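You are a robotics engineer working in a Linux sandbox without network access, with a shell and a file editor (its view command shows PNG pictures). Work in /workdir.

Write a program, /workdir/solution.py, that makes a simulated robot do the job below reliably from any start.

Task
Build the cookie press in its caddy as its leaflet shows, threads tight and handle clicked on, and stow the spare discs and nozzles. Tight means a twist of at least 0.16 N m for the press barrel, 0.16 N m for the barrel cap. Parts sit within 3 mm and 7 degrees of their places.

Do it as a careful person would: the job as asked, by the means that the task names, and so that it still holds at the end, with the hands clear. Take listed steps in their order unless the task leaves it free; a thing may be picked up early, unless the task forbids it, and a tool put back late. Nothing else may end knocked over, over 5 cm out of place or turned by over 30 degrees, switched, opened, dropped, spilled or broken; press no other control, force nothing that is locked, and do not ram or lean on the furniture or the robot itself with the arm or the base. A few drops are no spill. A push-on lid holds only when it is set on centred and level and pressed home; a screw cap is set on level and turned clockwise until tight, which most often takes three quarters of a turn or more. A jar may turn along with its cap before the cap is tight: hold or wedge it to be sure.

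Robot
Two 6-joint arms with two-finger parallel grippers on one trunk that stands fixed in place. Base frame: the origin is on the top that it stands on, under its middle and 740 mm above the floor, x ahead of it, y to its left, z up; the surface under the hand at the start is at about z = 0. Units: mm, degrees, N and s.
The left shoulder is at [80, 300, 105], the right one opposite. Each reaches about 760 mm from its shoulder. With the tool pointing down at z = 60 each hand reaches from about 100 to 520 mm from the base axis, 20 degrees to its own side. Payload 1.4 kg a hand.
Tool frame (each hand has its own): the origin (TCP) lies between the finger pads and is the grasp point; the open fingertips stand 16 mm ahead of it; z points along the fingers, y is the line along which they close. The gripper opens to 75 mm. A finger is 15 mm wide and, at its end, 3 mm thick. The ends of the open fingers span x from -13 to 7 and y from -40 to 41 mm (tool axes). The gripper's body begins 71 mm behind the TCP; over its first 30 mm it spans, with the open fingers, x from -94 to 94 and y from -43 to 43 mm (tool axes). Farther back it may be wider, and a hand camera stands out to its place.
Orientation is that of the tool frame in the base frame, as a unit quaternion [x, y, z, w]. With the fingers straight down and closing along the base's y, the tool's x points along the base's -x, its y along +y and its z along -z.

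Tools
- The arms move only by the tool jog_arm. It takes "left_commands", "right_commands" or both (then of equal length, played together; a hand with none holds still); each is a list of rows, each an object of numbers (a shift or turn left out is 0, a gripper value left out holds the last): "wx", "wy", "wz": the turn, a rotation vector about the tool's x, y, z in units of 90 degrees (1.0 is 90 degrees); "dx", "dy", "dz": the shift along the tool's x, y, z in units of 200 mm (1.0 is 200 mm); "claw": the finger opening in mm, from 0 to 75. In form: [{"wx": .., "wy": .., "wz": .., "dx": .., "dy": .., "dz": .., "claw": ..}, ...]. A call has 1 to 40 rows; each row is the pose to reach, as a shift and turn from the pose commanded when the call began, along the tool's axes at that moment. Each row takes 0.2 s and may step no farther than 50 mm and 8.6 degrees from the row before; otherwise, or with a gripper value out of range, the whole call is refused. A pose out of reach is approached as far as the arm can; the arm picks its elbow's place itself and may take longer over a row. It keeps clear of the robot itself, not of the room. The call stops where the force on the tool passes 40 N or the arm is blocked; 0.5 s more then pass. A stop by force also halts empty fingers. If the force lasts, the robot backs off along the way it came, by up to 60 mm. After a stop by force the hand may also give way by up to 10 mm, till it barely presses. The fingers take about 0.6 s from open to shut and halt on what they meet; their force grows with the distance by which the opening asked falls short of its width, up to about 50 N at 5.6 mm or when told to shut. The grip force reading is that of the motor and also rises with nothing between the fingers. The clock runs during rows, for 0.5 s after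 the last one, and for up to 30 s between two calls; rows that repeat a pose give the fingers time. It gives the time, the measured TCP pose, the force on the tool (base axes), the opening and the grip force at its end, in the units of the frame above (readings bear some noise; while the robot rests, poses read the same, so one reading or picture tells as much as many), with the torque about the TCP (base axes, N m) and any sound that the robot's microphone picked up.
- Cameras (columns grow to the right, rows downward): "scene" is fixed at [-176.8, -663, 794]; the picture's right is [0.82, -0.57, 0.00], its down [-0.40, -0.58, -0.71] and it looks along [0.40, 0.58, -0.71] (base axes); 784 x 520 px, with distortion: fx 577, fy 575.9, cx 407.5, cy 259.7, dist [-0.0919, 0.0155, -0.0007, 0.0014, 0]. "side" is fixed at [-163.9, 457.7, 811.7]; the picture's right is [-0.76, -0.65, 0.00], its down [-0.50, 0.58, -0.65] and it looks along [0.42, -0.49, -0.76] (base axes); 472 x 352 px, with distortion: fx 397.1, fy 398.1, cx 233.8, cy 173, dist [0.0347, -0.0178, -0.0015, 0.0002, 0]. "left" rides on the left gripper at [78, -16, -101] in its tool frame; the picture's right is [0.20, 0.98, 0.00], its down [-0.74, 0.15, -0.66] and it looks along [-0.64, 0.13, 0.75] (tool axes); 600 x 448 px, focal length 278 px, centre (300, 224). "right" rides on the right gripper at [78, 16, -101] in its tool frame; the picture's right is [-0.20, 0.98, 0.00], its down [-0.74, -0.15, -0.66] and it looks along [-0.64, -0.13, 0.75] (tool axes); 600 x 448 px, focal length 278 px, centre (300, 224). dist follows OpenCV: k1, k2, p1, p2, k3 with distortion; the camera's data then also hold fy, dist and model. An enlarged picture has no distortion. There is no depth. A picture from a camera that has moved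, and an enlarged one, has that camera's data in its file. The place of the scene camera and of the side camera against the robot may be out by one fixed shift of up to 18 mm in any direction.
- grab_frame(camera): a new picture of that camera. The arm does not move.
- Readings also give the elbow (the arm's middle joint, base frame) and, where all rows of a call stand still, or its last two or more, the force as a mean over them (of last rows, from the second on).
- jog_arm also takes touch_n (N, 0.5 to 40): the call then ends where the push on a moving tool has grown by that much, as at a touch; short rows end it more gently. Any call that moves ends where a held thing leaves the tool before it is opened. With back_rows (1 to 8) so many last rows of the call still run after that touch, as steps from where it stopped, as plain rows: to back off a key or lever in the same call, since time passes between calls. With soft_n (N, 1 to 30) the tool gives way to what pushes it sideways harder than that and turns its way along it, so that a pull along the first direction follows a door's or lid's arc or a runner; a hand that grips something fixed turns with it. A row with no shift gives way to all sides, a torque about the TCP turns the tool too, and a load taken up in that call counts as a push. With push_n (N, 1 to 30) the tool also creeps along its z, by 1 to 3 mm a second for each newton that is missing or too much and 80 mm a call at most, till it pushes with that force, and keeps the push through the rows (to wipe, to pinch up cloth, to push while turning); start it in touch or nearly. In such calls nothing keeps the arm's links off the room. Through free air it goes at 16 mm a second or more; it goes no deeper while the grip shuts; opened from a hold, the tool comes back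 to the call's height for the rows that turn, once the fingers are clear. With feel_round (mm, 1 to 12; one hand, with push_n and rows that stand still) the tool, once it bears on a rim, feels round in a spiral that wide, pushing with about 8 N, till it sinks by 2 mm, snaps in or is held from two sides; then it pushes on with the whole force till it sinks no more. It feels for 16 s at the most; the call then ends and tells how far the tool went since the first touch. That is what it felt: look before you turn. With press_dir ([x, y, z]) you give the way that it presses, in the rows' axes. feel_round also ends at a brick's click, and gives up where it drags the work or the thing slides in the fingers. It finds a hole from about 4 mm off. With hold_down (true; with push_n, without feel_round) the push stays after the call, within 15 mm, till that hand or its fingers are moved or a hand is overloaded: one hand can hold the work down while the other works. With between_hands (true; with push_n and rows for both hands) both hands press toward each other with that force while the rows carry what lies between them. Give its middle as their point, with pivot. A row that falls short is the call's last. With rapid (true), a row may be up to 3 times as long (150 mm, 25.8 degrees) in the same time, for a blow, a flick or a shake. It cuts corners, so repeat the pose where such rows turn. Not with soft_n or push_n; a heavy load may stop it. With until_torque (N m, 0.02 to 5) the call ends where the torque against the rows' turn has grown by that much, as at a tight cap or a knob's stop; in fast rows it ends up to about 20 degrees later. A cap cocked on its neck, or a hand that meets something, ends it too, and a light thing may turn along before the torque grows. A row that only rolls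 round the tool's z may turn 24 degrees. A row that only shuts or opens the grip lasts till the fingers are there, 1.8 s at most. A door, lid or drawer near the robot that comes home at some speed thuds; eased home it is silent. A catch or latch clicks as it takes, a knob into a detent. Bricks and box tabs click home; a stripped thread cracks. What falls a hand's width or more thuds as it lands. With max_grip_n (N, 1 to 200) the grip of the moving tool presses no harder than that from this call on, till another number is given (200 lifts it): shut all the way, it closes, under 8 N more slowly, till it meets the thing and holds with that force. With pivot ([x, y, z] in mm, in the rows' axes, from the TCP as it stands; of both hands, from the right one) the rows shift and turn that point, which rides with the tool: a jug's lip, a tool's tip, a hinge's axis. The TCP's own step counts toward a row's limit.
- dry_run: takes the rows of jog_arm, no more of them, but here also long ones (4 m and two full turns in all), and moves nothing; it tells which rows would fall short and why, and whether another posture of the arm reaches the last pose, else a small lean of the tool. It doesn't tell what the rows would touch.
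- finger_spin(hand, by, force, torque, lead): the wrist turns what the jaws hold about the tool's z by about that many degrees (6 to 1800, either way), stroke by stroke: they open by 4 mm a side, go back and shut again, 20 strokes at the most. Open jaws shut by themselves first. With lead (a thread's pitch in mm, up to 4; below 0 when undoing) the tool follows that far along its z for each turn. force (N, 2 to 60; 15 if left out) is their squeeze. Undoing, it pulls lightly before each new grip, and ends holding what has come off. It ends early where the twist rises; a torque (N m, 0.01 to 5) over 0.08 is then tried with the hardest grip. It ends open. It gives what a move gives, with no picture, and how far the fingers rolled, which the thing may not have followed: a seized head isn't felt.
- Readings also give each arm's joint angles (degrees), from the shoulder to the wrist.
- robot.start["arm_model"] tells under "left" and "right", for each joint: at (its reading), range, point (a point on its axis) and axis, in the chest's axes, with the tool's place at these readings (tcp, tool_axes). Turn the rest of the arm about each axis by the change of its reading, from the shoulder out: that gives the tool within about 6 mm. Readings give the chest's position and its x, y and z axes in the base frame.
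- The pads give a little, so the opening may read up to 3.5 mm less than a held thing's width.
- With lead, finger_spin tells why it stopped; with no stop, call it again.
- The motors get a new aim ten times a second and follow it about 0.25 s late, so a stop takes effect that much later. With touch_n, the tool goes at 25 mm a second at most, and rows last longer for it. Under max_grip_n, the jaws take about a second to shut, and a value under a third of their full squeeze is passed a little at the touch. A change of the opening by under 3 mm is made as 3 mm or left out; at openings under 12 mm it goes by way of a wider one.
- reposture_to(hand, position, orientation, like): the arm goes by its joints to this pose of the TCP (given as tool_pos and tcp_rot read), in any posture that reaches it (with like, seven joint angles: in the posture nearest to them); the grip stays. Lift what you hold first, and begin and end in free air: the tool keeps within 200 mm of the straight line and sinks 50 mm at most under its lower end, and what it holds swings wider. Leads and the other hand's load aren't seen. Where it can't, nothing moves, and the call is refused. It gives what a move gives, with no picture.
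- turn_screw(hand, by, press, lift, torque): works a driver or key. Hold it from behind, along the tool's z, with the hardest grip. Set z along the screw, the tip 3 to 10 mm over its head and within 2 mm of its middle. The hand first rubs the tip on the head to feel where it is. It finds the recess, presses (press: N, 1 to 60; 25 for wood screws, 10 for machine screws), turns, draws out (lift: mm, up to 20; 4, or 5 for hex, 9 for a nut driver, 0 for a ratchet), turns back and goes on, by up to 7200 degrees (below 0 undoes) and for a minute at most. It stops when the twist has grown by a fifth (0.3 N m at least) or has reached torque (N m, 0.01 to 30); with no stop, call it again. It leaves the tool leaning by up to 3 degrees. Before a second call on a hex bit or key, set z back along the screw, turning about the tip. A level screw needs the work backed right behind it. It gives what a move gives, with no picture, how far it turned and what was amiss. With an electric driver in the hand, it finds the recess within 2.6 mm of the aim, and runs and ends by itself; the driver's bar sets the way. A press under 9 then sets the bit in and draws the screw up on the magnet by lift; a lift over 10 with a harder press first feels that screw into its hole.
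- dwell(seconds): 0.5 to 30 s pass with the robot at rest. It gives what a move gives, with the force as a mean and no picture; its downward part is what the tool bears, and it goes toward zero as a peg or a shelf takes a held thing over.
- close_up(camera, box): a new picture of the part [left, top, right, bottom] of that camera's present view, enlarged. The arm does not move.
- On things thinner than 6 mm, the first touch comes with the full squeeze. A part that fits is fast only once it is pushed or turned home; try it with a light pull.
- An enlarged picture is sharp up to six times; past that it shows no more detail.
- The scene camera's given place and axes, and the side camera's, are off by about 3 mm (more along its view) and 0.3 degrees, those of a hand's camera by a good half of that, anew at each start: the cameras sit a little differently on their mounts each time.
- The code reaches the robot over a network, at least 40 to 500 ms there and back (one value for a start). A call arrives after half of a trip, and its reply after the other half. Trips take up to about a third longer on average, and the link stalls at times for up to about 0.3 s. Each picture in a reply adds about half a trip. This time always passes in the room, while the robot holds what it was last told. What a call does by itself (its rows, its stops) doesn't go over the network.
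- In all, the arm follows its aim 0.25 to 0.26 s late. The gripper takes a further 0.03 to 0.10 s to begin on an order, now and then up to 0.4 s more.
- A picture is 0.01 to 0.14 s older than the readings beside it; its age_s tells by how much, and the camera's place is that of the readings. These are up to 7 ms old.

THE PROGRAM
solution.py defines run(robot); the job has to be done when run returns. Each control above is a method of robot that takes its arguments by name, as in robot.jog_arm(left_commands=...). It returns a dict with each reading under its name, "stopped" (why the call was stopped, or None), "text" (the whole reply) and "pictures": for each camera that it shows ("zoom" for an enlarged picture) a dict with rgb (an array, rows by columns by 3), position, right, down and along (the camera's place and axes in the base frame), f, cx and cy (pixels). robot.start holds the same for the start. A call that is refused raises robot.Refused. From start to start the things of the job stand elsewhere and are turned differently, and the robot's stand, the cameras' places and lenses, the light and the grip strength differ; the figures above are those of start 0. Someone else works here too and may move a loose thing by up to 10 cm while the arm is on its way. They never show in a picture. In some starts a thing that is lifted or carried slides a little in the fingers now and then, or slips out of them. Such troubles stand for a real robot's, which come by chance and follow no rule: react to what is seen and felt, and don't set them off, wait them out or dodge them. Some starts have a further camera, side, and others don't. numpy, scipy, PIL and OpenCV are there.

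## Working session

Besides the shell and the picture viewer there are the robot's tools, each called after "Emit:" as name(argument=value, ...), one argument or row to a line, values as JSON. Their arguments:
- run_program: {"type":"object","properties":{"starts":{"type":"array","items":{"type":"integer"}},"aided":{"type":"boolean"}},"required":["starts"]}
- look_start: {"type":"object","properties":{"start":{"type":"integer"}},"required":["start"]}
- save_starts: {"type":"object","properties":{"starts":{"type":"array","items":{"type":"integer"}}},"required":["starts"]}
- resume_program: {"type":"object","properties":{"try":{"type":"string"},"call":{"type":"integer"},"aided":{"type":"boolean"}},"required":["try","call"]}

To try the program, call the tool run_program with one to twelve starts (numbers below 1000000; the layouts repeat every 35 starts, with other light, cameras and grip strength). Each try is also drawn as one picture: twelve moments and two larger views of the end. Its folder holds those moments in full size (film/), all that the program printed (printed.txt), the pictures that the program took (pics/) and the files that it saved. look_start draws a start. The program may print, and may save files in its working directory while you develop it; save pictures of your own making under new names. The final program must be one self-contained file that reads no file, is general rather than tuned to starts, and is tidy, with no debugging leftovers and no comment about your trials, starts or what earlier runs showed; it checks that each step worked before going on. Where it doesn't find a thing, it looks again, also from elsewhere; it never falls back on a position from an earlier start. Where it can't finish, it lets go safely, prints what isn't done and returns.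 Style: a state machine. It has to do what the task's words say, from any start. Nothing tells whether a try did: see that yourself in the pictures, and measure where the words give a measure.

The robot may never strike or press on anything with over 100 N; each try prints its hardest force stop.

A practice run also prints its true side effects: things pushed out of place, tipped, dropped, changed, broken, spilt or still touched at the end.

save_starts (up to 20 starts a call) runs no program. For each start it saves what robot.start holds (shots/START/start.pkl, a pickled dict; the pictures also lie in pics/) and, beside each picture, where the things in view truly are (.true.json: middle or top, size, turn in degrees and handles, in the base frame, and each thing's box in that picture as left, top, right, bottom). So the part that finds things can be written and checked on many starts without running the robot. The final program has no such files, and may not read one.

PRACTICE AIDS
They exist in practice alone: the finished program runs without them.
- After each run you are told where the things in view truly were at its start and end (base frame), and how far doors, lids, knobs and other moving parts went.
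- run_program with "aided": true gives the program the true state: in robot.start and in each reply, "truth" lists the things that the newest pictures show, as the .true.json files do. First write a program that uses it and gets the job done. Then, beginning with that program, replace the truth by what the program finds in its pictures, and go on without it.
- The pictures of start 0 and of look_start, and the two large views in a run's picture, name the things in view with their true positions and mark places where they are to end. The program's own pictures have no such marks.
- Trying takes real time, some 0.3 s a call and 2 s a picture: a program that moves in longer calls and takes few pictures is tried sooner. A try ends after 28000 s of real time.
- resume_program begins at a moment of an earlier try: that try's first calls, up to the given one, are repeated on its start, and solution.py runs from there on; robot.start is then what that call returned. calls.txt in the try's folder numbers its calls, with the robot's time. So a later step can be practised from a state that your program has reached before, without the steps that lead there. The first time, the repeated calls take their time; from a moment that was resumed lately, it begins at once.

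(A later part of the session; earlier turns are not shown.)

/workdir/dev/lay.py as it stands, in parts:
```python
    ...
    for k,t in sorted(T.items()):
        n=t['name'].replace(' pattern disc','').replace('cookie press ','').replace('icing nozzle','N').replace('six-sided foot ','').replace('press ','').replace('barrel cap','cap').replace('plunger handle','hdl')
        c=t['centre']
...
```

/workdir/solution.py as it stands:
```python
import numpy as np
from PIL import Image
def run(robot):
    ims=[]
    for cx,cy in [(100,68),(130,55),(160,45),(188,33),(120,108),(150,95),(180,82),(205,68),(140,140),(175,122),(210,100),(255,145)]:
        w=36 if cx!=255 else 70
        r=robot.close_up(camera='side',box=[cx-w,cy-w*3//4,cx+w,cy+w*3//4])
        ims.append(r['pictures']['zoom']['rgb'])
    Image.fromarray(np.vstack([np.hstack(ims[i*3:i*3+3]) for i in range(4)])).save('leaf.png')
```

```bash
cd /workdir
cat > dev/kin.py <<'E'
import numpy as np
from scipy.spatial.transform import Rotation
UPPER, FORE, FORE_BEND, WRIST, TOOL_Z, TOOL_X = 264.0, 252.24, 13.76, 74.0, 166.0, 44.0
def rot(axis,deg):
    c,s=np.cos(np.radians(deg)),np.sin(np.radians(deg))
    if axis==0: return np.array([[1,0,0],[0,c,-s],[0,s,c]])
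    if axis==1: return np.array([[c,0,s],[0,1,0],[-s,0,c]])
    return np.array([[c,-s,0],[s,c,0],[0,0,1]])
def fk(hand,q,P=None):
    UPPER, FORE, FORE_BEND, WRIST, TOOL_Z, TOOL_X,TY,bx,by,bz,sx = P if P is not None else (264.0, 252.24, 13.76, 74.0, 166.0, 44.0,0,60,300,105,20)
    s=1 if hand=='left' else -1
    R=rot(2,-s*q[0]); p=np.array([bx,s*by,bz])+R@[sx,0,0]
    R=R@rot(1,q[1]); p=p+R@[0,0,UPPER]
    R=R@rot(1,q[2]); p=p+R@rot(1,-FORE_BEND)@[0,0,FORE]
    R=R@rot(1,q[3]); p=p+R@[0,0,WRIST]
    R=R@rot(0,-s*(q[4]-90))@rot(2,-s*q[5])
    return p+R@[TOOL_X,TY,TOOL_Z],R
E
cat > dev/t.py <<'E'
import sys; sys.path.insert(0,'/workdir/dev')
from kin import *
import pickle
for s in [0,3,7]:
    d=pickle.load(open(f'/workdir/shots/{s}/start.pkl','rb'))
    for h in ['left','right']:
        m=d['arm_model'][h]; q=np.array(m['at'])[[0,1,3,4,5,6]]
        p,R=fk(h,q); print(p.round(1),d[h+'_tool_pos'],np.array(m['tcp'])+[0,0,105], np.abs(R.T-np.array(m['tool_axes'])).max().round(4))
        c=d['pictures'][h]; Rc=np.array([c['right'],c['down'],c['along']]).T
        print('   cam',(R.T@(c['position']-p)).round(2),(R.T@Rc).T.round(4).tolist())
for r in range(100,620,40):
    out=[]
    for th in [0,10,20,30,45]:
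        best=None
        for z in np.arange(400,-1,-2):
            t=np.radians(th); zz=np.array([np.sin(t),-np.cos(t)]); xx=np.array([-np.cos(t),-np.sin(t)])
            w=np.array([r-20,z-105])-240*zz-44*xx
            D=np.hypot(*w)
            if D>264+252: continue
            el=np.degrees(np.arccos((D*D-264**2-252.24**2)/(2*264*252.24)))
            q2=np.degrees(np.arctan2(w[0],w[1]))-np.degrees(np.arctan2(252.24*np.sin(np.radians(el)),264+252.24*np.cos(np.radians(el))))
            q3=el+13.76; q4=180-th-q2-q3
            if q4<=87 and q3<175: best=z;break
        out.append(best)
    print(r,[None if o is None else int(o) for o in out])
E
python3 dev/t.py
```

```text
[399.7 296.3 102.7] [399.6, 296.2, 102.3] [399.7 296.3 102.5] 0.0001
   cam [ 77.45 -16.21 -99.14] [[0.2026, 0.9792, 0.0015], [-0.7378, 0.1537, -0.6574], [-0.644, 0.1321, 0.7536]]
[ 398.9 -296.7  119.1] [398.9, -296.5, 118.8] [ 398.9 -296.7  118.8] 0.0002
   cam [  77.86   16.35 -100.88] [[-0.203, 0.9792, 0.0012], [-0.7379, -0.1521, -0.6575], [-0.6437, -0.1343, 0.7534]]
[392.6 296.2 116.6] [392.5, 296.1, 116.3] [392.6 296.2 116.4] 0.0001
   cam [ 77.09 -16.3  -99.23] [[0.2029, 0.9792, 0.0005], [-0.7388, 0.1534, -0.6561], [-0.6426, 0.1328, 0.7546]]
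[ 396.2 -296.4  122.3] [396.1, -296.3, 121.8] [ 396.2 -296.4  122. ] 0.0001
   cam [  77.81   16.37 -100.6 ] [[-0.2026, 0.9792, 0.0004], [-0.7392, -0.1527, -0.656], [-0.6424, -0.1333, 0.7548]]
[393.2 296.4 113.4] [393.2, 296.4, 113.2] [393.2 296.4 113.2] 0.0001
   cam [ 77.12 -16.41 -99.14] [[0.2044, 0.9789, -0.0006], [-0.7379, 0.1537, -0.6573], [-0.6433, 0.1348, 0.7537]]
[ 398.3 -296.9  119.1] [398.1, -297.0, 118.7] [ 398.2 -296.9  118.8] 0.0001
   cam [  77.97   16.54 -100.9 ] [[-0.2014, 0.9795, -0.0009], [-0.7386, -0.1524, -0.6566], [-0.6433, -0.1316, 0.7542]]
100 [144, 164, 188, 220, 284]
140 [162, 188, 218, 254, 322]
180 [172, 202, 238, 278, 346]
220 [176, 212, 250, 292, 364]
260 [172, 214, 256, 300, 372]
300 [164, 210, 256, 302, 376]
340 [148, 200, 248, 298, 372]
380 [124, 182, 236, 288, 364]
420 [88, 154, 214, 270, 348]
460 [30, 114, 184, 244, 322]
500 [None, 46, 134, 202, 290]
540 [None, None, 54, 146, 250]
580 [None, None, None, 68, 200]
```

```bash
cd /workdir; cat > dev/base.py <<'E'
import numpy as np, pickle, cv2
from scipy.spatial.transform import Rotation
from PIL import Image
SIDE={'left':1,'right':-1}
UPPER, FORE, FORE_BEND, WRIST, TOOL_Z, TOOL_X = 264.0, 252.24, 13.76, 74.0, 166.0, 44.0
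LO=np.array([-148,-88,2,-88,2,-118.]);HI=np.array([173,118,175,88,178,118.])
def rot(axis,deg):
    c,s=np.cos(np.radians(deg)),np.sin(np.radians(deg))
    if axis==0: return np.array([[1,0,0],[0,c,-s],[0,s,c]])
    if axis==1: return np.array([[c,0,s],[0,1,0],[-s,0,c]])
    return np.array([[c,-s,0],[s,c,0],[0,0,1]])
def fk(hand,q):
    s=SIDE[hand]
    R=rot(2,-s*q[0]); p=np.array([60,s*300,104.8])+R@[20,0,0]
    R=R@rot(1,q[1]); p=p+R@[0,0,UPPER]
    R=R@rot(1,q[2]); p=p+R@rot(1,-FORE_BEND)@[0,0,FORE]
    R=R@rot(1,q[3]); p=p+R@[0,0,WRIST]
    R=R@rot(0,-s*(q[4]-90))@rot(2,-s*q[5])
    return p+R@[TOOL_X,0,TOOL_Z],R
def ik(hand,p,R):
    s=SIDE[hand]
    w=p-R@[TOOL_X,0,TOOL_Z]-[60,s*300,104.8]
    az=np.degrees(np.arctan2(w[1],w[0])); L=rot(2,-az)@R
    z=L[:,2]; pitch=np.degrees(np.arctan2(z[0],z[2])); pitch=(pitch+60)%360-60
    a5=-np.degrees(np.arcsin(np.clip(z[1],-1,1)))
    M=(rot(1,pitch)@rot(0,a5)).T@L; a6=np.degrees(np.arctan2(M[1,0],M[0,0]))
    r=np.hypot(w[0],w[1])-20-WRIST*np.sin(np.radians(pitch)); h=w[2]-WRIST*np.cos(np.radians(pitch))
    c=(r*r+h*h-UPPER**2-FORE**2)/(2*UPPER*FORE)
    if abs(c)>1: return None
    el=np.arccos(c); q2=np.degrees(np.arctan2(r,h)-np.arctan2(FORE*np.sin(el),UPPER+FORE*c)); q3=np.degrees(el)+FORE_BEND
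    return np.array([-s*az,q2,q3,pitch-q2-q3,90-s*a5,-s*a6])
def tool_rot(az,pitch=0,roll=0):
    return rot(2,az)@rot(1,180-pitch)@rot(2,roll)
def rv(R): return np.degrees(Rotation.from_matrix(R).as_rotvec())
def rvm(v): return Rotation.from_rotvec(np.radians(v)).as_matrix()
def Q(r,h): return np.array(r[h+'_joint angles'])[[0,1,3,4,5,6]]
def POSE(r,h): return np.array(r[h+'_tool_pos']),Rotation.from_quat(r[h+'_tcp_rot']).as_matrix()
class Bot:
    def __init__(s,robot):
        s.r=robot; s.last=robot.start; s.cmd={}; s.log=[]
    def rep(s,h,p,R):
        s.last=s.r.reposture_to(hand=h,position=[float(x) for x in p],orientation=Rotation.from_matrix(R).as_quat().tolist())
        s.cmd[h]=(np.array(p,float),R); return s.last
    def rows(s,h,poses,claw=None,**kw):
        p0,R0=s.cmd[h]; rows=[]
        for p,R in poses:
            d=R0.T@(p-p0)/200; w=rv(R0.T@R)/90
            row=dict(zip(['dx','dy','dz','wx','wy','wz'],map(float,[*d,*w])))
            if claw is not None: row['claw']=claw
            rows.append(row)
        s.last=s.r.jog_arm(**{h+'_commands':rows},**kw); s.cmd[h]=poses[-1]; return s.last
    def line(s,h,p,R=None,step=30,hold=0,**kw):
        p0,R0=s.cmd[h]; R=R0 if R is None else R; p=np.array(p,float); w=rv(R0.T@R)
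        n=int(max(1,np.ceil(np.linalg.norm(p-p0)/step),np.ceil(np.linalg.norm(w)/7)))
        return s.rows(h,[(p0+(p-p0)*k/n,R0@rvm(w*k/n)) for k in range(1,n+1)]+[(p,R)]*hold,**kw)
    def joint(s,h,p,R,**kw):
        p0,R0=s.cmd[h]; q0=ik(h,p0,R0); q1=ik(h,np.array(p,float),R)
        assert q1 is not None and (q1>LO).all() and (q1<HI).all(),q1
        for n in range(1,41):
            P=[fk(h,q0+(q1-q0)*k/n) for k in range(n+1)]
            if all(np.linalg.norm(a[0]-b[0])<40 and np.linalg.norm(rv(a[1].T@b[1]))<8 for a,b in zip(P,P[1:])): break
        return s.rows(h,P[1:],**kw)
    def show(s,h,tag=''):
        r=s.last; p,R=POSE(r,h); pc,Rc=s.cmd[h]
        print(tag,h,'t',r['time_s'],'pos',p,'err',(p-pc).round(1),'rot',rv(R@Rc.T).round(1),'dq',(Q(r,h)-ik(h,pc,Rc)).round(1),'F',r[h+'_ft_force'],'open',r[h+'_opening'],r['stopped'] or '',[k for k in r if 'reach' in k or 'sound' in k])
    def snap(s,cam,tag=''):
        r=s.r.grab_frame(camera=cam); pic=r['pictures'][cam]; s.log.append(dict(tag=tag,cam=cam,pic=pic,read={k:v for k,v in s.last.items() if k not in('pictures','arm_model')},truth=r.get('truth'))); return pic
    def zoom(s,cam,box,tag=''):
        r=s.r.close_up(camera=cam,box=[float(x) for x in box]); pic=r['pictures']['zoom']; s.log.append(dict(tag=tag,cam=cam,pic=pic,read={k:v for k,v in s.last.items() if k not in('pictures','arm_model')},truth=r.get('truth'))); return pic
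    def save(s): pickle.dump(s.log,open('log.pkl','wb'))
def proj(pic,P):
    P=np.asarray(P,float); c=(P-pic['position'])@np.array([pic['right'],pic['down'],pic['along']]).T
    x,y=c[...,0]/c[...,2],c[...,1]/c[...,2]
    if 'dist' in pic:
        k1,k2,p1,p2,k3=pic['dist']; r2=x*x+y*y; g=1+k1*r2+k2*r2*r2+k3*r2**3
        x,y=x*g+2*p1*x*y+p2*(r2+2*x*x),y*g+p1*(r2+2*y*y)+2*p2*x*y
    return np.stack([pic['cx']+pic['f']*x,pic['cy']+pic.get('fy',pic['f'])*y],-1)
def boxat(pic,P,z):
    h,w=pic['rgb'].shape[:2]; u,v=proj(pic,P); a,b=w/z/2,h/z/2
    u=np.clip(u,a,w-a); v=np.clip(v,b,h-b)
    return [u-a,v-b,u+a,v+b]
E
cat > dev/e1.py <<'E'
def run(robot):
    b=Bot(robot)
    for h in SIDE:
        b.rep(h,[400,SIDE[h]*297,140],tool_rot(0,10)); b.show(h,'rep')
        b.line(h,[380,SIDE[h]*297,260],tool_rot(0,35)); b.show(h)
    b.joint('right',[0,-620,260],tool_rot(-100,35)); b.show('right')
    T={t['name']:t for t in robot.start['truth']}
    print(robot.start['truth'][:1])
    sc=robot.start['pictures']['scene']
    b.snap('scene','scene')
    c=np.array(T['cookie press caddy']['centre']); u=rot(2,-109)@[1,0,0]
    for n,P in [(n,T[n]['centre']) for n in ['six-sided foot ring','plunger handle','barrel cap','red pattern disc','yellow pattern disc']]+[('nozzle',[151,86,20]),('cadA',c-90*u),('cadB',c),('cadC',c+90*u)]:
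        b.zoom('scene',boxat(sc,P,6),n)
    b.zoom('scene',boxat(sc,c,3),'caddy')
    b.joint('right',[300,-300,260],tool_rot(0,35)); b.show('right')
    for n in ['plunger','press barrel']:
        b.zoom('scene',boxat(sc,T[n]['centre'],6),n)
    # hand views
    for i,(p,R) in enumerate([([340,-170,150],tool_rot(25,10)),([350,-170,120],tool_rot(25,0)),([300,-150,130],tool_rot(60,0)),([300,-180,130],tool_rot(-10,0)),([180,-150,130],tool_rot(50,0))]):
        b.joint('right',p,R); b.show('right'); pic=b.snap('right','h%d'%i)
    b.zoom('right',boxat(pic,[147,-150,14],3),'ringh')
    b.save()
E
cat > dev/mk.sh <<'E'
#!/bin/bash
cd /workdir/dev; cat "$@" > ../solution.py
E
chmod +x dev/mk.sh; dev/mk.sh base.py e1.py; python3 -c "
import sys; sys.path.insert(0,'dev')
from base import *
for h in SIDE:
  q=np.array([20,30,80,50,70,40.]); print(ik(h,*fk(h,q)))
print(ik('right',np.array([0,-620,260]),tool_rot(-100,35)))
"
```

```text
[20. 30. 80. 50. 70. 40.]
[20. 30. 80. 50. 70. 40.]
[-100.75728146   -4.5846583    81.50623476   68.08077493   89.56564969
   -0.62034054]
```

Emit:
run_program(
  starts=[0],
  aided=true,
)

```text
start 0: the program ran to its end; ended at 27 s after 30 calls; force stops 0; side effects: none; picture: runs/005_start0/film.png
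truly, at the start (base frame, mm): cookie press caddy middle [308.0, -163.0, 14.0], turned -109.0 degrees; six-sided foot ring middle [147.0, -150.0, 14.0], turned 30.0 degrees; red pattern disc middle [348.0, 79.0, 18.0], turned -73.0 degrees; green pattern disc middle [448.0, 77.0, 26.0], turned -73.0 degrees; blue pattern disc middle [387.0, 121.0, 26.0], turned -73.0 degrees; yellow pattern disc middle [405.0, 63.0, 26.0], turned -73.0 degrees; purple pattern disc middle [430.0, 134.0, 26.0], turned -73.0 degrees; plunger middle [250.0, -516.0, 80.0], turned -49.0 degrees; icing nozzle middle [172.0, 332.0, 20.0], turned 110.0 degrees; icing nozzle middle [151.0, 86.0, 20.0], turned 4.0 degrees; icing nozzle middle [125.0, 173.0, 20.0], turned 139.0 degrees; icing nozzle middle [482.0, 266.0, 20.0], turned 84.0 degrees; press barrel middle [211.0, -401.0, 25.0], turned -179.0 degrees; barrel cap middle [427.0, -373.0, 9.0], turned -73.0 degrees; plunger handle middle [438.0, -264.0, 14.0], turned 179.0 degrees; drilled rail middle [350.0, 390.0, 12.0], turned 0.0 degrees
truly, at the end (base frame, mm): cookie press caddy middle [308.0, -163.0, 14.0], turned -109.0 degrees; six-sided foot ring middle [147.0, -150.0, 14.0], turned 30.0 degrees; red pattern disc middle [348.0, 79.0, 18.0], turned -73.0 degrees; green pattern disc middle [448.0, 77.0, 26.0], turned -73.0 degrees; blue pattern disc middle [387.0, 121.0, 26.0], turned -73.0 degrees; yellow pattern disc middle [405.0, 63.0, 26.0], turned -73.0 degrees; purple pattern disc middle [430.0, 134.0, 26.0], turned -73.0 degrees; plunger middle [250.0, -516.0, 80.0], turned -49.0 degrees; icing nozzle middle [172.0, 332.0, 20.0], turned 110.0 degrees; icing nozzle middle [151.0, 86.0, 20.0], turned 4.0 degrees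; icing nozzle middle [125.0, 173.0, 20.0], turned 139.0 degrees; icing nozzle middle [482.0, 266.0, 20.0], turned 84.0 degrees; press barrel middle [211.0, -401.0, 25.0], turned -179.0 degrees; barrel cap middle [427.0, -373.0, 9.0], turned -73.0 degrees; plunger handle middle [438.0, -264.0, 14.0], turned 179.0 degrees; square post middle [370.0, 470.0, 93.0], turned -90.0 degrees
rep left t 1.0 pos [399.7 296.2 138.5] err [-0.3 -0.8 -1.5] rot [-0.3  0.2 -0. ] dq [-0.1  0.2  0.   0.1 -0.5 -0.1] F [4.0, -0.2, 2.0] open 75.0  []
 left t 2.6 pos [378.3 296.8 258.6] err [-1.7 -0.2 -1.4] rot [ 0.1  0.6 -0.2] dq [ 0.   0.   0.1  0.4 -0.1 -0.1] F [2.1, 0.9, 3.0] open 75.0  []
rep right t 3.7 pos [ 400.  -297.6  139.3] err [ 0.  -0.6 -0.7] rot [ 0.2  0.1 -0.1] dq [-0.2  0.1  0.1 -0.1 -0.3 -0.1] F [2.2, 0.9, 1.1] open 75.0  []
 right t 5.3 pos [ 379.8 -297.4  256.1] err [-0.2 -0.4 -3.9] rot [-0.1  1.   0.1] dq [-0.1  0.4  0.2  0.4  0.  -0.2] F [0.5, -0.3, -1.6] open 75.0  []
 right t 9.1 pos [  -1.  -619.9  259.9] err [-1.   0.1 -0.1] rot [ 0.  -0.2  0. ] dq [-0.3 -0.   0.1 -0.1 -0.4 -0.2] F [0.7, 0.5, -1.5] open 75.0  []
[{'name': 'cookie press caddy', 'centre': [308.0, -163.0, 14.0], 'size': [300.0, 100.0, 28.0], 'yaw': -109.0, 'tilt': 0, 'foot_top_z': [0.0, 28.0]}]
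 right t 15.9 pos [ 301.1 -300.6  260.5] err [ 1.1 -0.6  0.5] rot [ 0.2 -0.3 -0.3] dq [-0.3  0.  -0.1 -0.3 -0.1  0.1] F [1.2, -1.6, 2.2] open 75.0  []
 right t 18.2 pos [ 340.6 -171.6  150. ] err [ 0.6 -1.6 -0. ] rot [ 0.1 -0.2 -0.4] dq [-0.3 -0.1  0.2 -0.3  0.   0.1] F [-1.1, -1.2, -0.7] open 75.0  []
 right t 19.6 pos [ 350.3 -169.2  119.3] err [ 0.3  0.8 -0.7] rot [ 0.1 -0.4 -0.3] dq [ 0.2 -0.4  0.5 -0.7  0.1  0.4] F [-0.8, -0.1, 1.2] open 75.0  []
 right t 21.5 pos [ 300.8 -150.5  128.9] err [ 0.8 -0.5 -1.1] rot [ 0.   0.2 -0.5] dq [-0.3  0.3 -0.1 -0.  -0.1  0.2] F [1.9, 1.5, 1.5] open 75.0  []
 right t 24.3 pos [ 299.5 -180.3  129.9] err [-0.5 -0.3 -0.1] rot [-0.1  0.2  0.4] dq [-0.   0.1 -0.1  0.2  0.  -0.3] F [0.6, 0.3, 0.1] open 75.0  []
 right t 26.8 pos [ 180.5 -149.3  130.3] err [0.5 0.7 0.3] rot [-0.   0.1 -0.5] dq [-0.1  0.3 -0.3  0.1  0.   0.3] F [-1.2, -1.8, -0.9] open 75.0  []
```

```bash
cd /workdir; cat > dev/mont.py <<'E'
import pickle,sys,numpy as np,cv2
from PIL import Image
def mont(ims,cols,path='/workdir/dev/m.png',scale=1.0):
    h=max(i.shape[0] for i in ims); w=max(i.shape[1] for i in ims)
    rows=(len(ims)+cols-1)//cols
    M=np.zeros((rows*h,cols*w,3),np.uint8)
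    for k,i in enumerate(ims):
        if i.ndim==2: i=np.dstack([i]*3)
        M[k//cols*h:k//cols*h+i.shape[0],k%cols*w:k%cols*w+i.shape[1]]=i
    if scale!=1: M=cv2.resize(M,None,fx=scale,fy=scale,interpolation=cv2.INTER_AREA)
    Image.fromarray(M).save(path)
def load(run):
    import glob
    return pickle.load(open(glob.glob(f'/workdir/runs/{run}*/log.pkl')[0],'rb'))
E
cd dev; python3 -c "
from mont import *
L={l['tag']:l for l in load('005')}
print(list(L))
mont([L[k]['pic']['rgb'][60:460,192:592] for k in ['six-sided foot ring','plunger handle','barrel cap','red pattern disc','yellow pattern disc','nozzle']]+[L['plunger']['pic']['rgb'][60:460,192:592],L['press barrel']['pic']['rgb'][60:460,192:592],L['ringh']['pic']['rgb'][:400,100:500]],3)
mont([L[k]['pic']['rgb'] for k in ['cadA','cadB','cadC','caddy']],2,'m2.png')
mont([L[k]['pic']['rgb'] for k in ['h0','h1','h2','h4']],2,'m3.png')
"
```

```text
['scene', 'six-sided foot ring', 'plunger handle', 'barrel cap', 'red pattern disc', 'yellow pattern disc', 'nozzle', 'cadA', 'cadB', 'cadC', 'caddy', 'plunger', 'press barrel', 'h0', 'h1', 'h2', 'h3', 'h4', 'ringh']
```

View /workdir/dev/m.png

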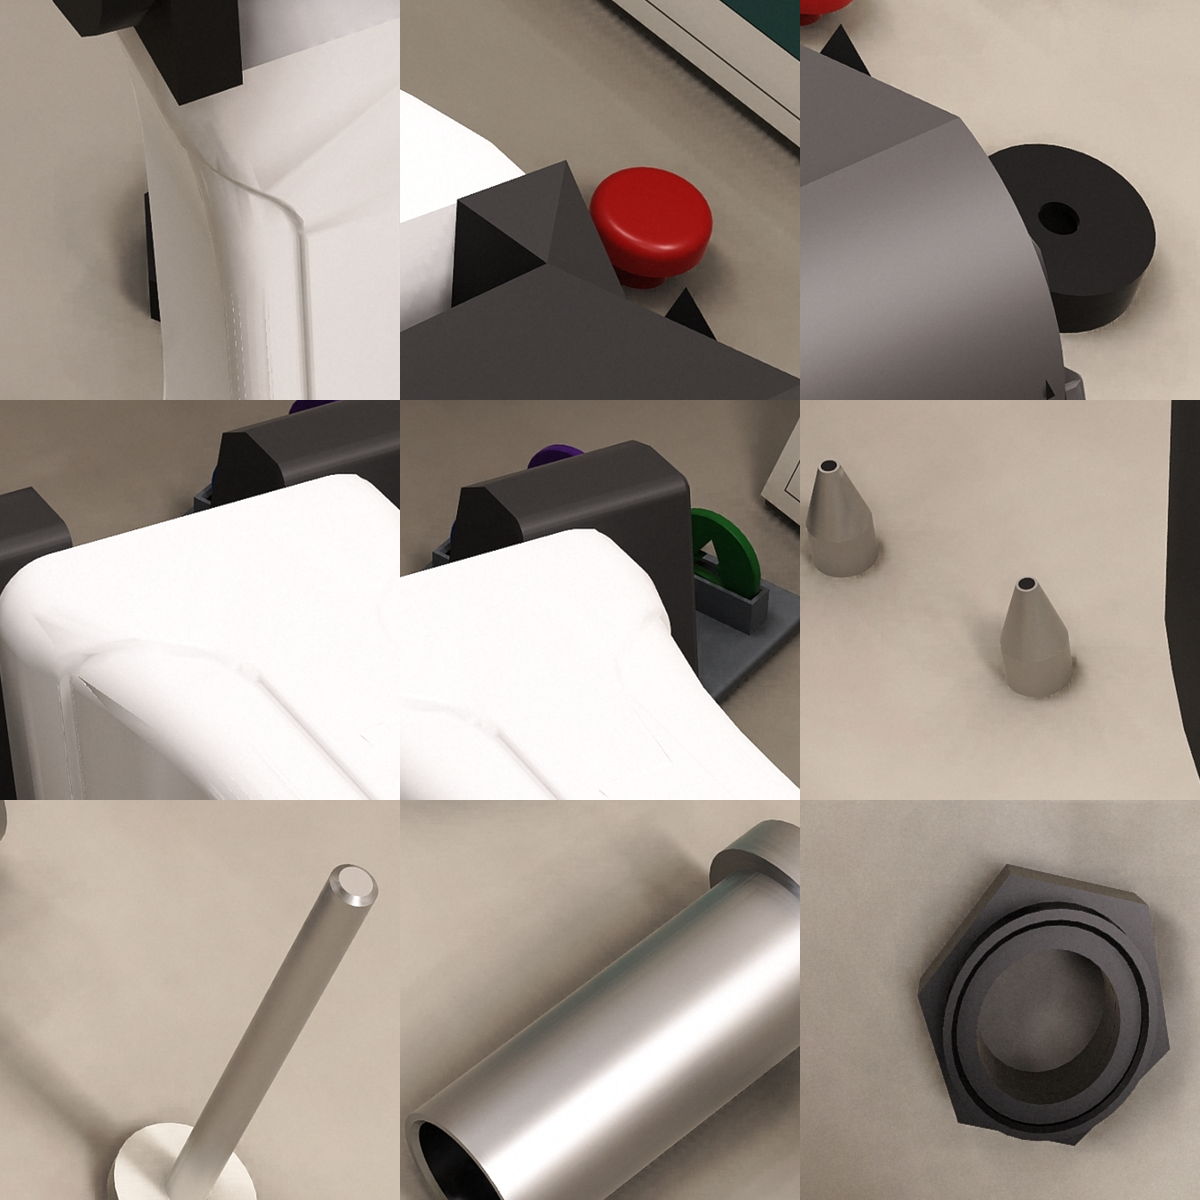

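View /workdir/dev/m2.png

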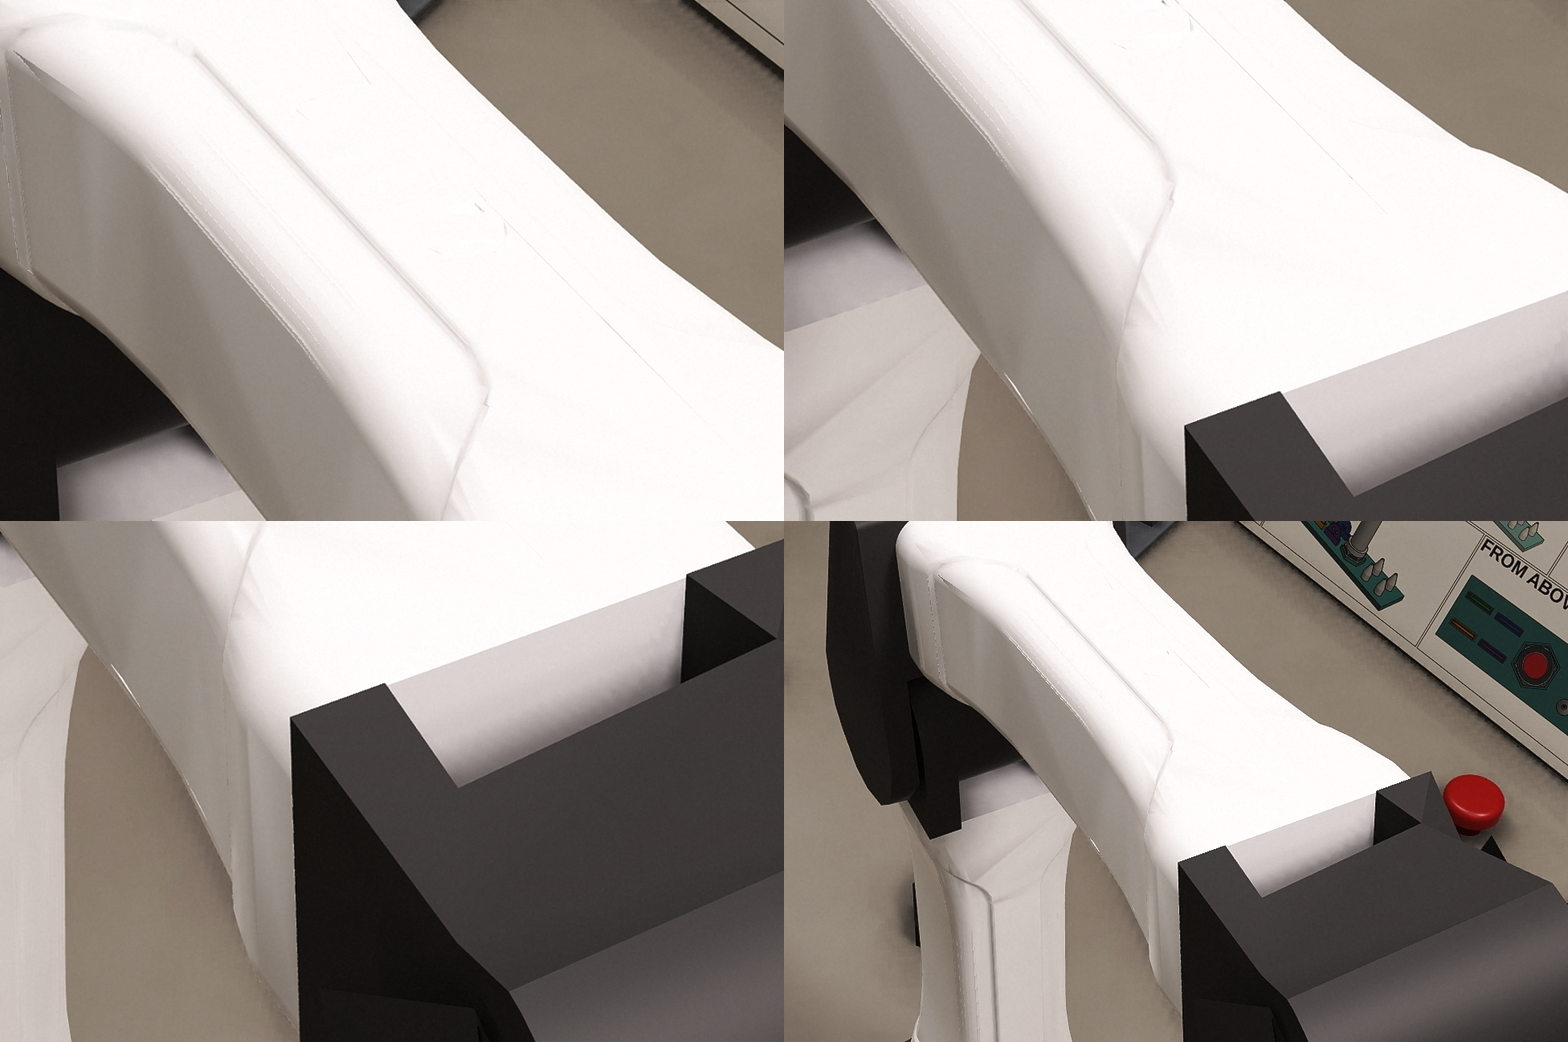

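View /workdir/dev/m3.png

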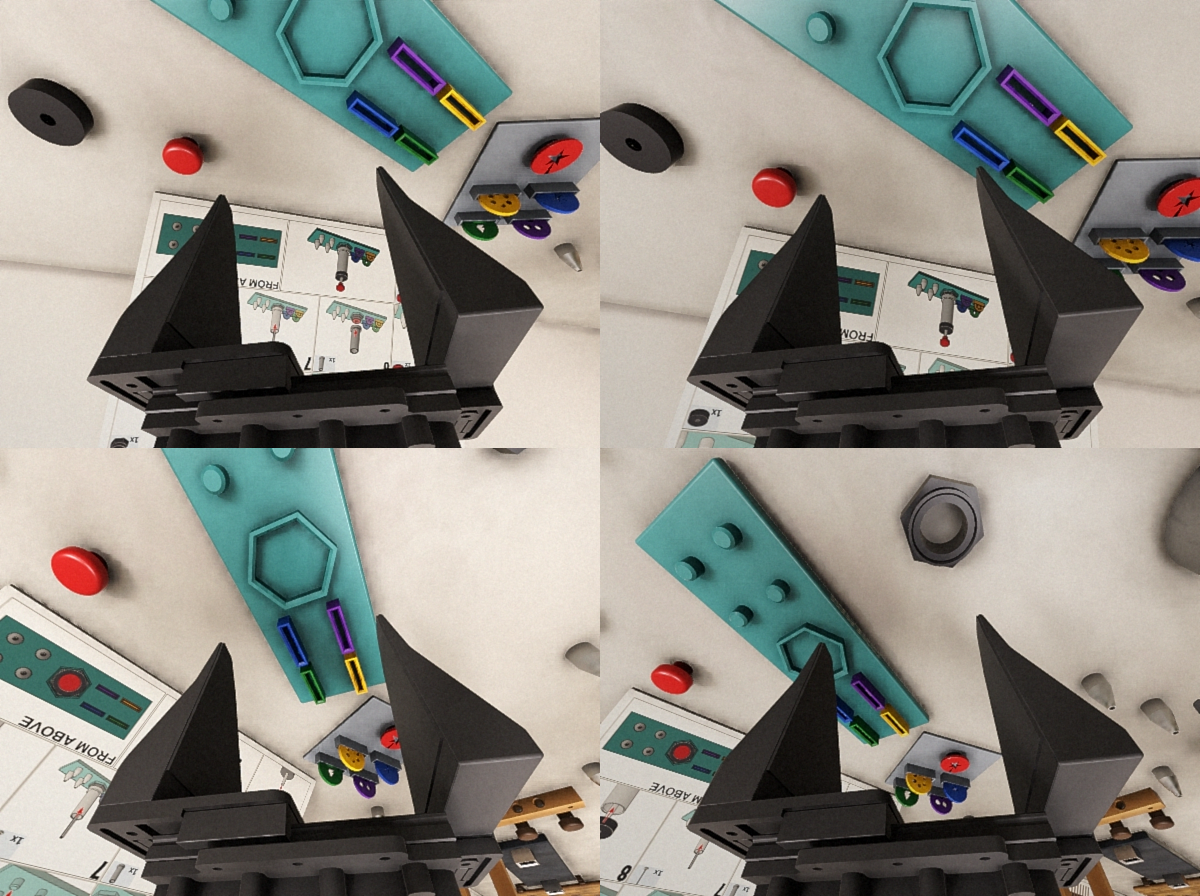

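```bash
cd /workdir; cat > dev/e2.py <<'E'
def run(robot):
    b=Bot(robot)
    T={t['name']:t for t in robot.start['truth']}
    sc=robot.start['pictures']['scene']; sd=robot.start['pictures']['side']
    c=np.array(T['cookie press caddy']['centre']); u=rot(2,-109)@[1,0,0]
    for n,P in [(n,T[n]['centre']) for n in ['six-sided foot ring','plunger handle','barrel cap','plunger','press barrel']]+[('nozzle',[151,86,20]),('drainer',[400,100,15])]:
        b.zoom('scene',boxat(sc,P,5.5),n)
    for n,P in [('cadA',c-80*u),('cadC',c+80*u)]:
        b.zoom('side',boxat(sd,P,6),n)
    for h in SIDE:
        b.rep(h,[400,SIDE[h]*297,140],tool_rot(0,10))
        b.line(h,[380,SIDE[h]*297,260],tool_rot(0,35))
    def look(h,p,R,targets):
        b.joint(h,p,R); b.show(h); pic=b.snap(h,'full')
        for n,P,z in targets: b.zoom(h,boxat(pic,P,z),n)
    look('right',[380,-190,170],tool_rot(20,10),[('cA1',c-80*u,2.5),('cB1',c,2.5),('cC1',c+80*u,2.5),('hdl1',T['plunger handle']['centre'],5),('cap1',T['barrel cap']['centre'],4)])
    look('right',[200,-190,150],tool_rot(40,5),[('cA2',c-80*u,3),('cB2',c,3),('cC2',c+80*u,3),('ring2',[147,-150,14],3)])
    look('right',[220,-250,100],tool_rot(10,20),[('hdl2',T['plunger handle']['centre'],6),('cap2',T['barrel cap']['centre'],6)])
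    b.line('right',[260,-300,170],tool_rot(0,10))
    look('right',[230,-400,150],tool_rot(-35,0),[('bar2',T['press barrel']['centre'],1.7)])
    b.line('right',[330,-320,170],tool_rot(0,10))
    look('right',[330,-370,120],tool_rot(-110,10),[('bar3',[273,-401,25],2.5)])
    look('left',[330,130,150],tool_rot(-30,0),[('dr1',[400,100,15],2.2),('red1',[348,79,18],5)])
    look('left',[150,150,130],tool_rot(-70,10),[('noz1',[151,86,20],5),('noz2',[125,173,20],5)])
    b.save()
E
dev/mk.sh base.py e2.py; python3 -c "
import sys; sys.path.insert(0,'dev')
from base import *
print(ik('right',np.array([330,-370,120]),tool_rot(-110,10)),ik('right',np.array([230,-400,150]),tool_rot(-35,0)),ik('left',np.array([330,130,150]),tool_rot(-30,0)))
"
```

```text
[-17.51273195   1.3614043  103.21840897  75.8586129   99.9904822
  92.52558886] [-31.29217157  -6.54210579 105.08889912  81.45320667  90.
   3.70782843] [31.92967254 20.79642087 74.20701471 84.99656442 90.          1.92967254]
```

Emit:
run_program(
  starts=[0],
  aided=true,
)

```text
start 0: the program ran to its end; ended at 32 s after 46 calls; force stops 0; side effects: none; picture: runs/006_start0/film.png
truly, at the start (base frame, mm): cookie press caddy middle [308.0, -163.0, 14.0], turned -109.0 degrees; six-sided foot ring middle [147.0, -150.0, 14.0], turned 30.0 degrees; red pattern disc middle [348.0, 79.0, 18.0], turned -73.0 degrees; green pattern disc middle [448.0, 77.0, 26.0], turned -73.0 degrees; blue pattern disc middle [387.0, 121.0, 26.0], turned -73.0 degrees; yellow pattern disc middle [405.0, 63.0, 26.0], turned -73.0 degrees; purple pattern disc middle [430.0, 134.0, 26.0], turned -73.0 degrees; plunger middle [250.0, -516.0, 80.0], turned -49.0 degrees; icing nozzle middle [172.0, 332.0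, 20.0], turned 110.0 degrees; icing nozzle middle [151.0, 86.0, 20.0], turned 4.0 degrees; icing nozzle middle [125.0, 173.0, 20.0], turned 139.0 degrees; icing nozzle middle [482.0, 266.0, 20.0], turned 84.0 degrees; press barrel middle [211.0, -401.0, 25.0], turned -179.0 degrees; barrel cap middle [427.0, -373.0, 9.0], turned -73.0 degrees; plunger handle middle [438.0, -264.0, 14.0], turned 179.0 degrees; drilled rail middle [350.0, 390.0, 12.0], turned 0.0 degrees
truly, at the end (base frame, mm): cookie press caddy middle [308.0, -163.0, 14.0], turned -109.0 degrees; six-sided foot ring middle [147.0, -150.0, 14.0], turned 30.0 degrees; red pattern disc middle [348.0, 79.0, 18.0], turned -73.0 degrees; green pattern disc middle [448.0, 77.0, 26.0], turned -73.0 degrees; blue pattern disc middle [387.0, 121.0, 26.0], turned -73.0 degrees; yellow pattern disc middle [405.0, 63.0, 26.0], turned -73.0 degrees; purple pattern disc middle [430.0, 134.0, 26.0], turned -73.0 degrees; plunger middle [250.0, -516.0, 80.0], turned -49.0 degrees; icing nozzle middle [172.0, 332.0, 20.0], turned 110.0 degrees; icing nozzle middle [151.0, 86.0, 20.0], turned 4.0 degrees; icing nozzle middle [125.0, 173.0, 20.0], turned 139.0 degrees; icing nozzle middle [482.0, 266.0, 20.0], turned 84.0 degrees; press barrel middle [211.0, -401.0, 25.0], turned -179.0 degrees; barrel cap middle [427.0, -373.0, 9.0], turned -73.0 degrees; plunger handle middle [438.0, -264.0, 14.0], turned 179.0 degrees; disc drainer middle [391.0, 92.0, 10.0], turned -73.0 degrees
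 right t 9.4 pos [ 379.5 -191.   168.9] err [-0.5 -1.  -1.1] rot [-0.  -0.4 -0.4] dq [-0.1 -0.6  1.1 -0.8  0.2  0.3] F [2.4, 0.8, 1.1] open 75.0  []
 right t 12.7 pos [ 201.6 -189.   150.5] err [1.6 1.  0.5] rot [ 0.   0.  -0.2] dq [-0.1  0.5 -0.4  0.1 -0.1  0.1] F [1.8, 0.3, 1.2] open 75.0  []
 right t 15.8 pos [ 219.4 -248.9  100.1] err [-0.6  1.1  0.1] rot [-0.   0.4  0.6] dq [ 0.3  0.4 -0.3  0.3 -0.2 -0.2] F [0.8, 1.3, 1.3] open 75.0  []
 right t 19.9 pos [ 230.9 -400.   148.9] err [ 0.9  0.  -1.1] rot [-0.4 -0.4  0.3] dq [ 0.3 -0.4  0.4 -0.7  0.2 -0. ] F [-3.0, 0.6, -2.3] open 75.0  []
 right t 26.1 pos [ 330.7 -368.5  120.7] err [0.7 1.5 0.7] rot [ 0.2 -0.2  0.6] dq [ 0.2 -0.1 -0.1 -0.1 -0.2 -0.3] F [3.3, 0.3, 1.3] open 75.0  []
 left t 28.6 pos [330.4 129.8 151.1] err [ 0.4 -0.2  1.1] rot [-0.5 -0.6 -0. ] dq [-0.  -0.6  0.4 -0.6 -0.2 -0. ] F [1.6, -0.4, 1.2] open 75.0  []
 left t 31.3 pos [150.  151.2 130.2] err [-0.   1.2  0.2] rot [ 0.5 -0.1  0.6] dq [ 0.1  0.1 -0.1  0.3  0.4  0.7] F [1.3, -1.0, 1.3] open 75.0  []
```

```bash
cd /workdir/dev; python3 -c "
from mont import *
L={l['tag']:l for l in load('006')}
print(list(L))
mont([L[k]['pic']['rgb'][:448,100:600] if k[-1] in '123' else L[k]['pic']['rgb'][36:484,142:642] for k in ['six-sided foot ring','plunger','press barrel','drainer','hdl2','cap2','dr1','noz1','bar3']],3)
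mont([L[k]['pic']['rgb'] for k in ['cA1','cB1','cC1','cadA','cadC','bar2']],3,'m2.png',0.85)
"
```

```text
['six-sided foot ring', 'plunger handle', 'barrel cap', 'plunger', 'press barrel', 'nozzle', 'drainer', 'cadA', 'cadC', 'full', 'cA1', 'cB1', 'cC1', 'hdl1', 'cap1', 'cA2', 'cB2', 'cC2', 'ring2', 'hdl2', 'cap2', 'bar2', 'bar3', 'dr1', 'red1', 'noz1', 'noz2']
```

View /workdir/dev/m.png

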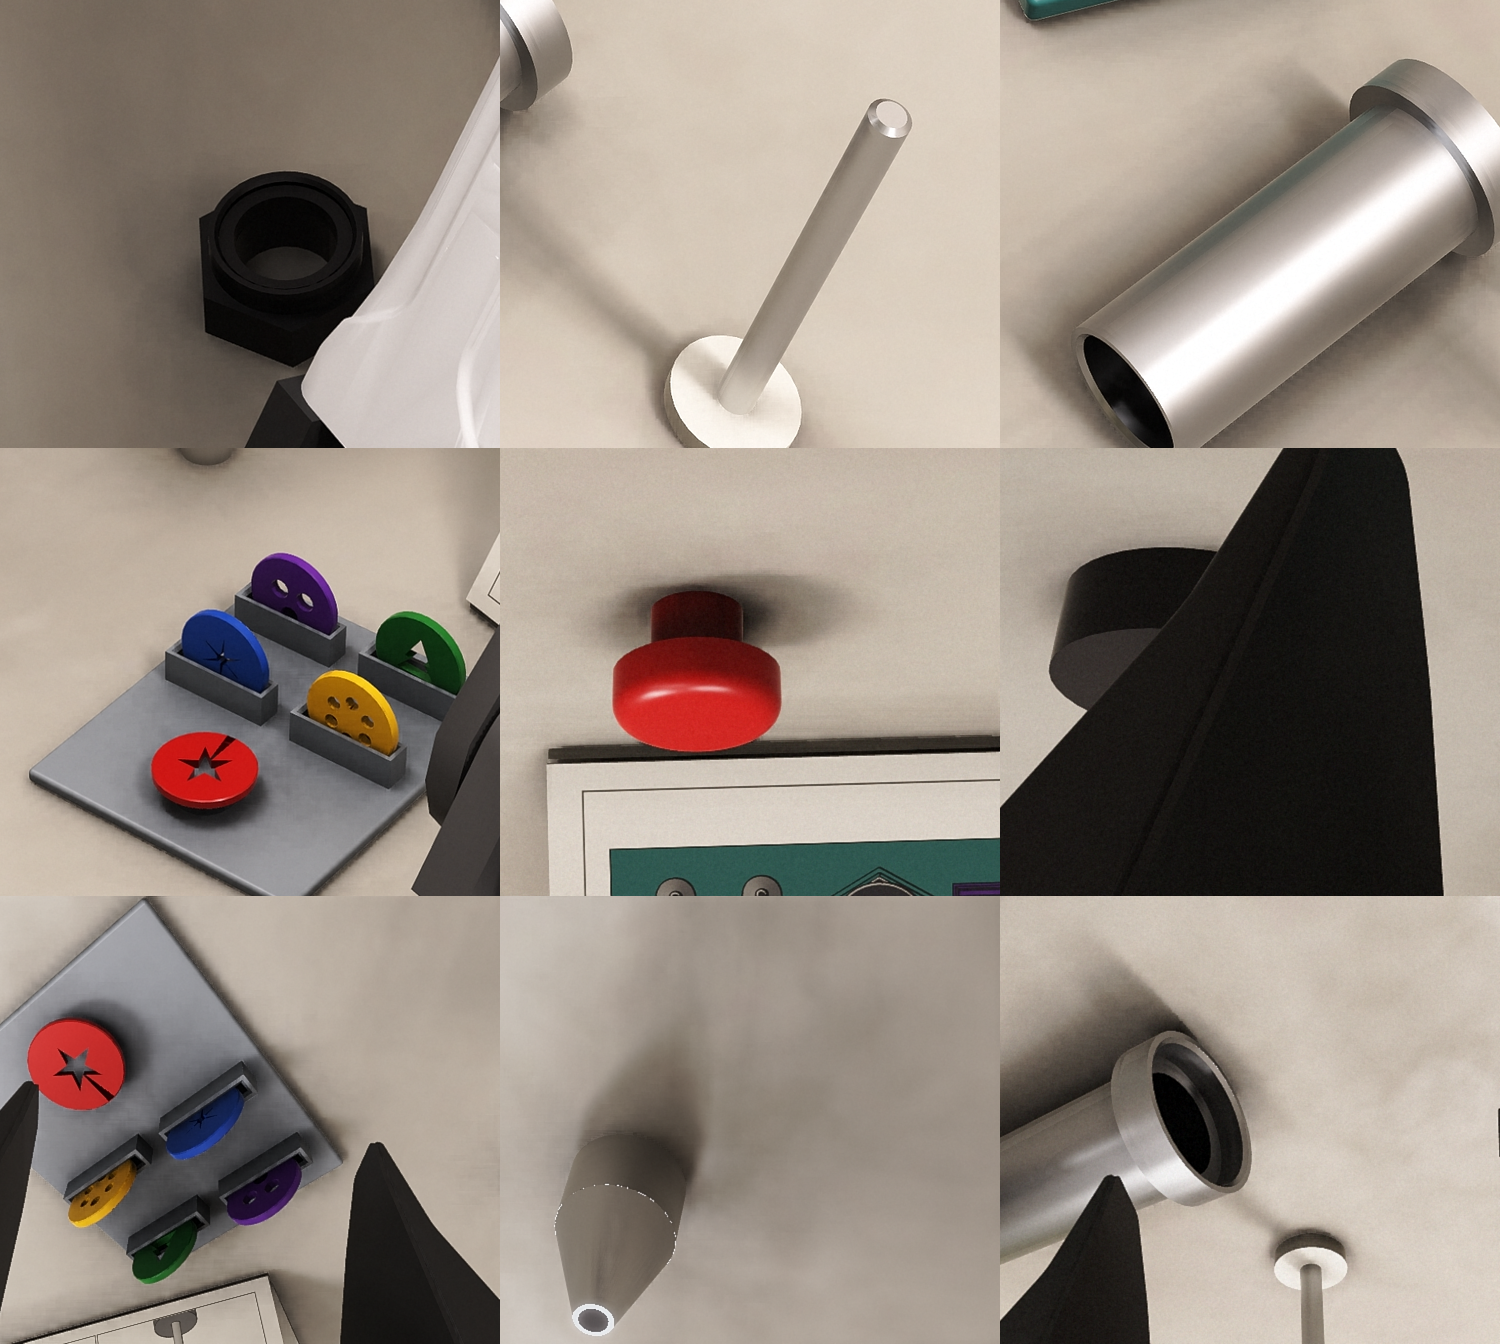

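View /workdir/dev/m2.png

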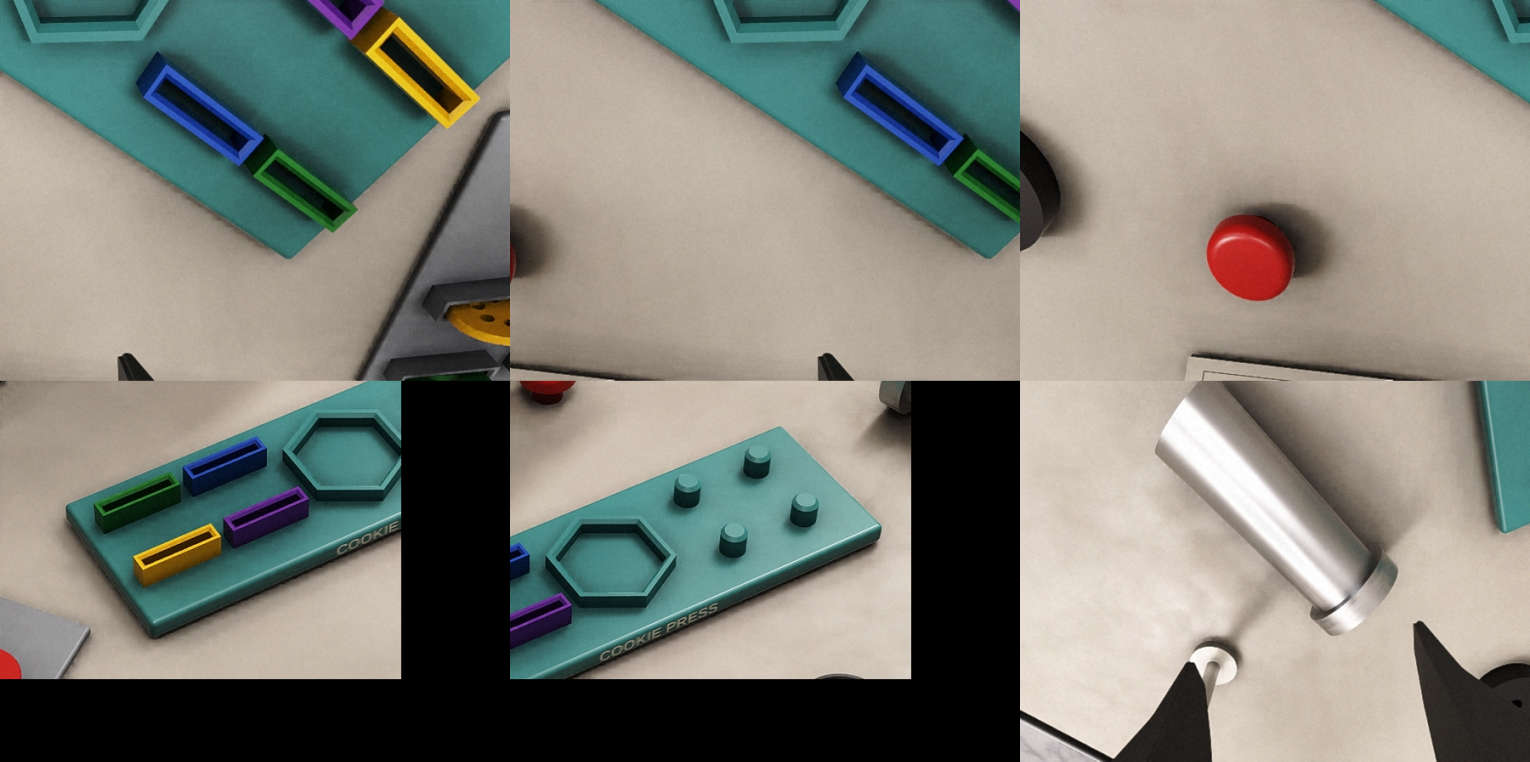

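```bash
cd /workdir/dev; cat > t.py <<'E'
from mont import *
from base import *
L={l['tag']:l for l in load('006')}
Rc=rot(2,-109); c=np.array([308,-163,0.])
def rect(pic,z,x0,x1,y0,y1,s=5):
    X,Y=np.meshgrid(np.arange(x0,x1,1/s),np.arange(y1,y0,-1/s))
    P=np.stack([X,Y,np.full_like(X,z)],-1)@Rc.T+c
    uv=proj(pic,P).astype(np.float32)-0.5
    im=cv2.remap(pic['rgb'],uv[...,0],uv[...,1],cv2.INTER_CUBIC)
    im=(255*(im/255)**0.6).astype(np.uint8)
    for x in range(x0,x1,10):
        for y in range(y0,y1+1,10):
            cv2.circle(im,(int((x-x0)*s),int((y1-y)*s)),2 if x%50==0 or y%50==0 else 1,(255,0,0),-1)
    return im
mont([np.hstack([rect(L['cadA']['pic'],28,-160,0,-60,60),rect(L['cadC']['pic'],28,0,160,-60,60)]),np.hstack([rect(L['cA2']['pic'],28,-160,-40,-60,60),rect(L['cB2']['pic'],28,-40,40,-60,60),rect(L['cC2']['pic'],28,40,160,-60,60)])],1)
E
python3 t.py
```

```text
(no output)
```

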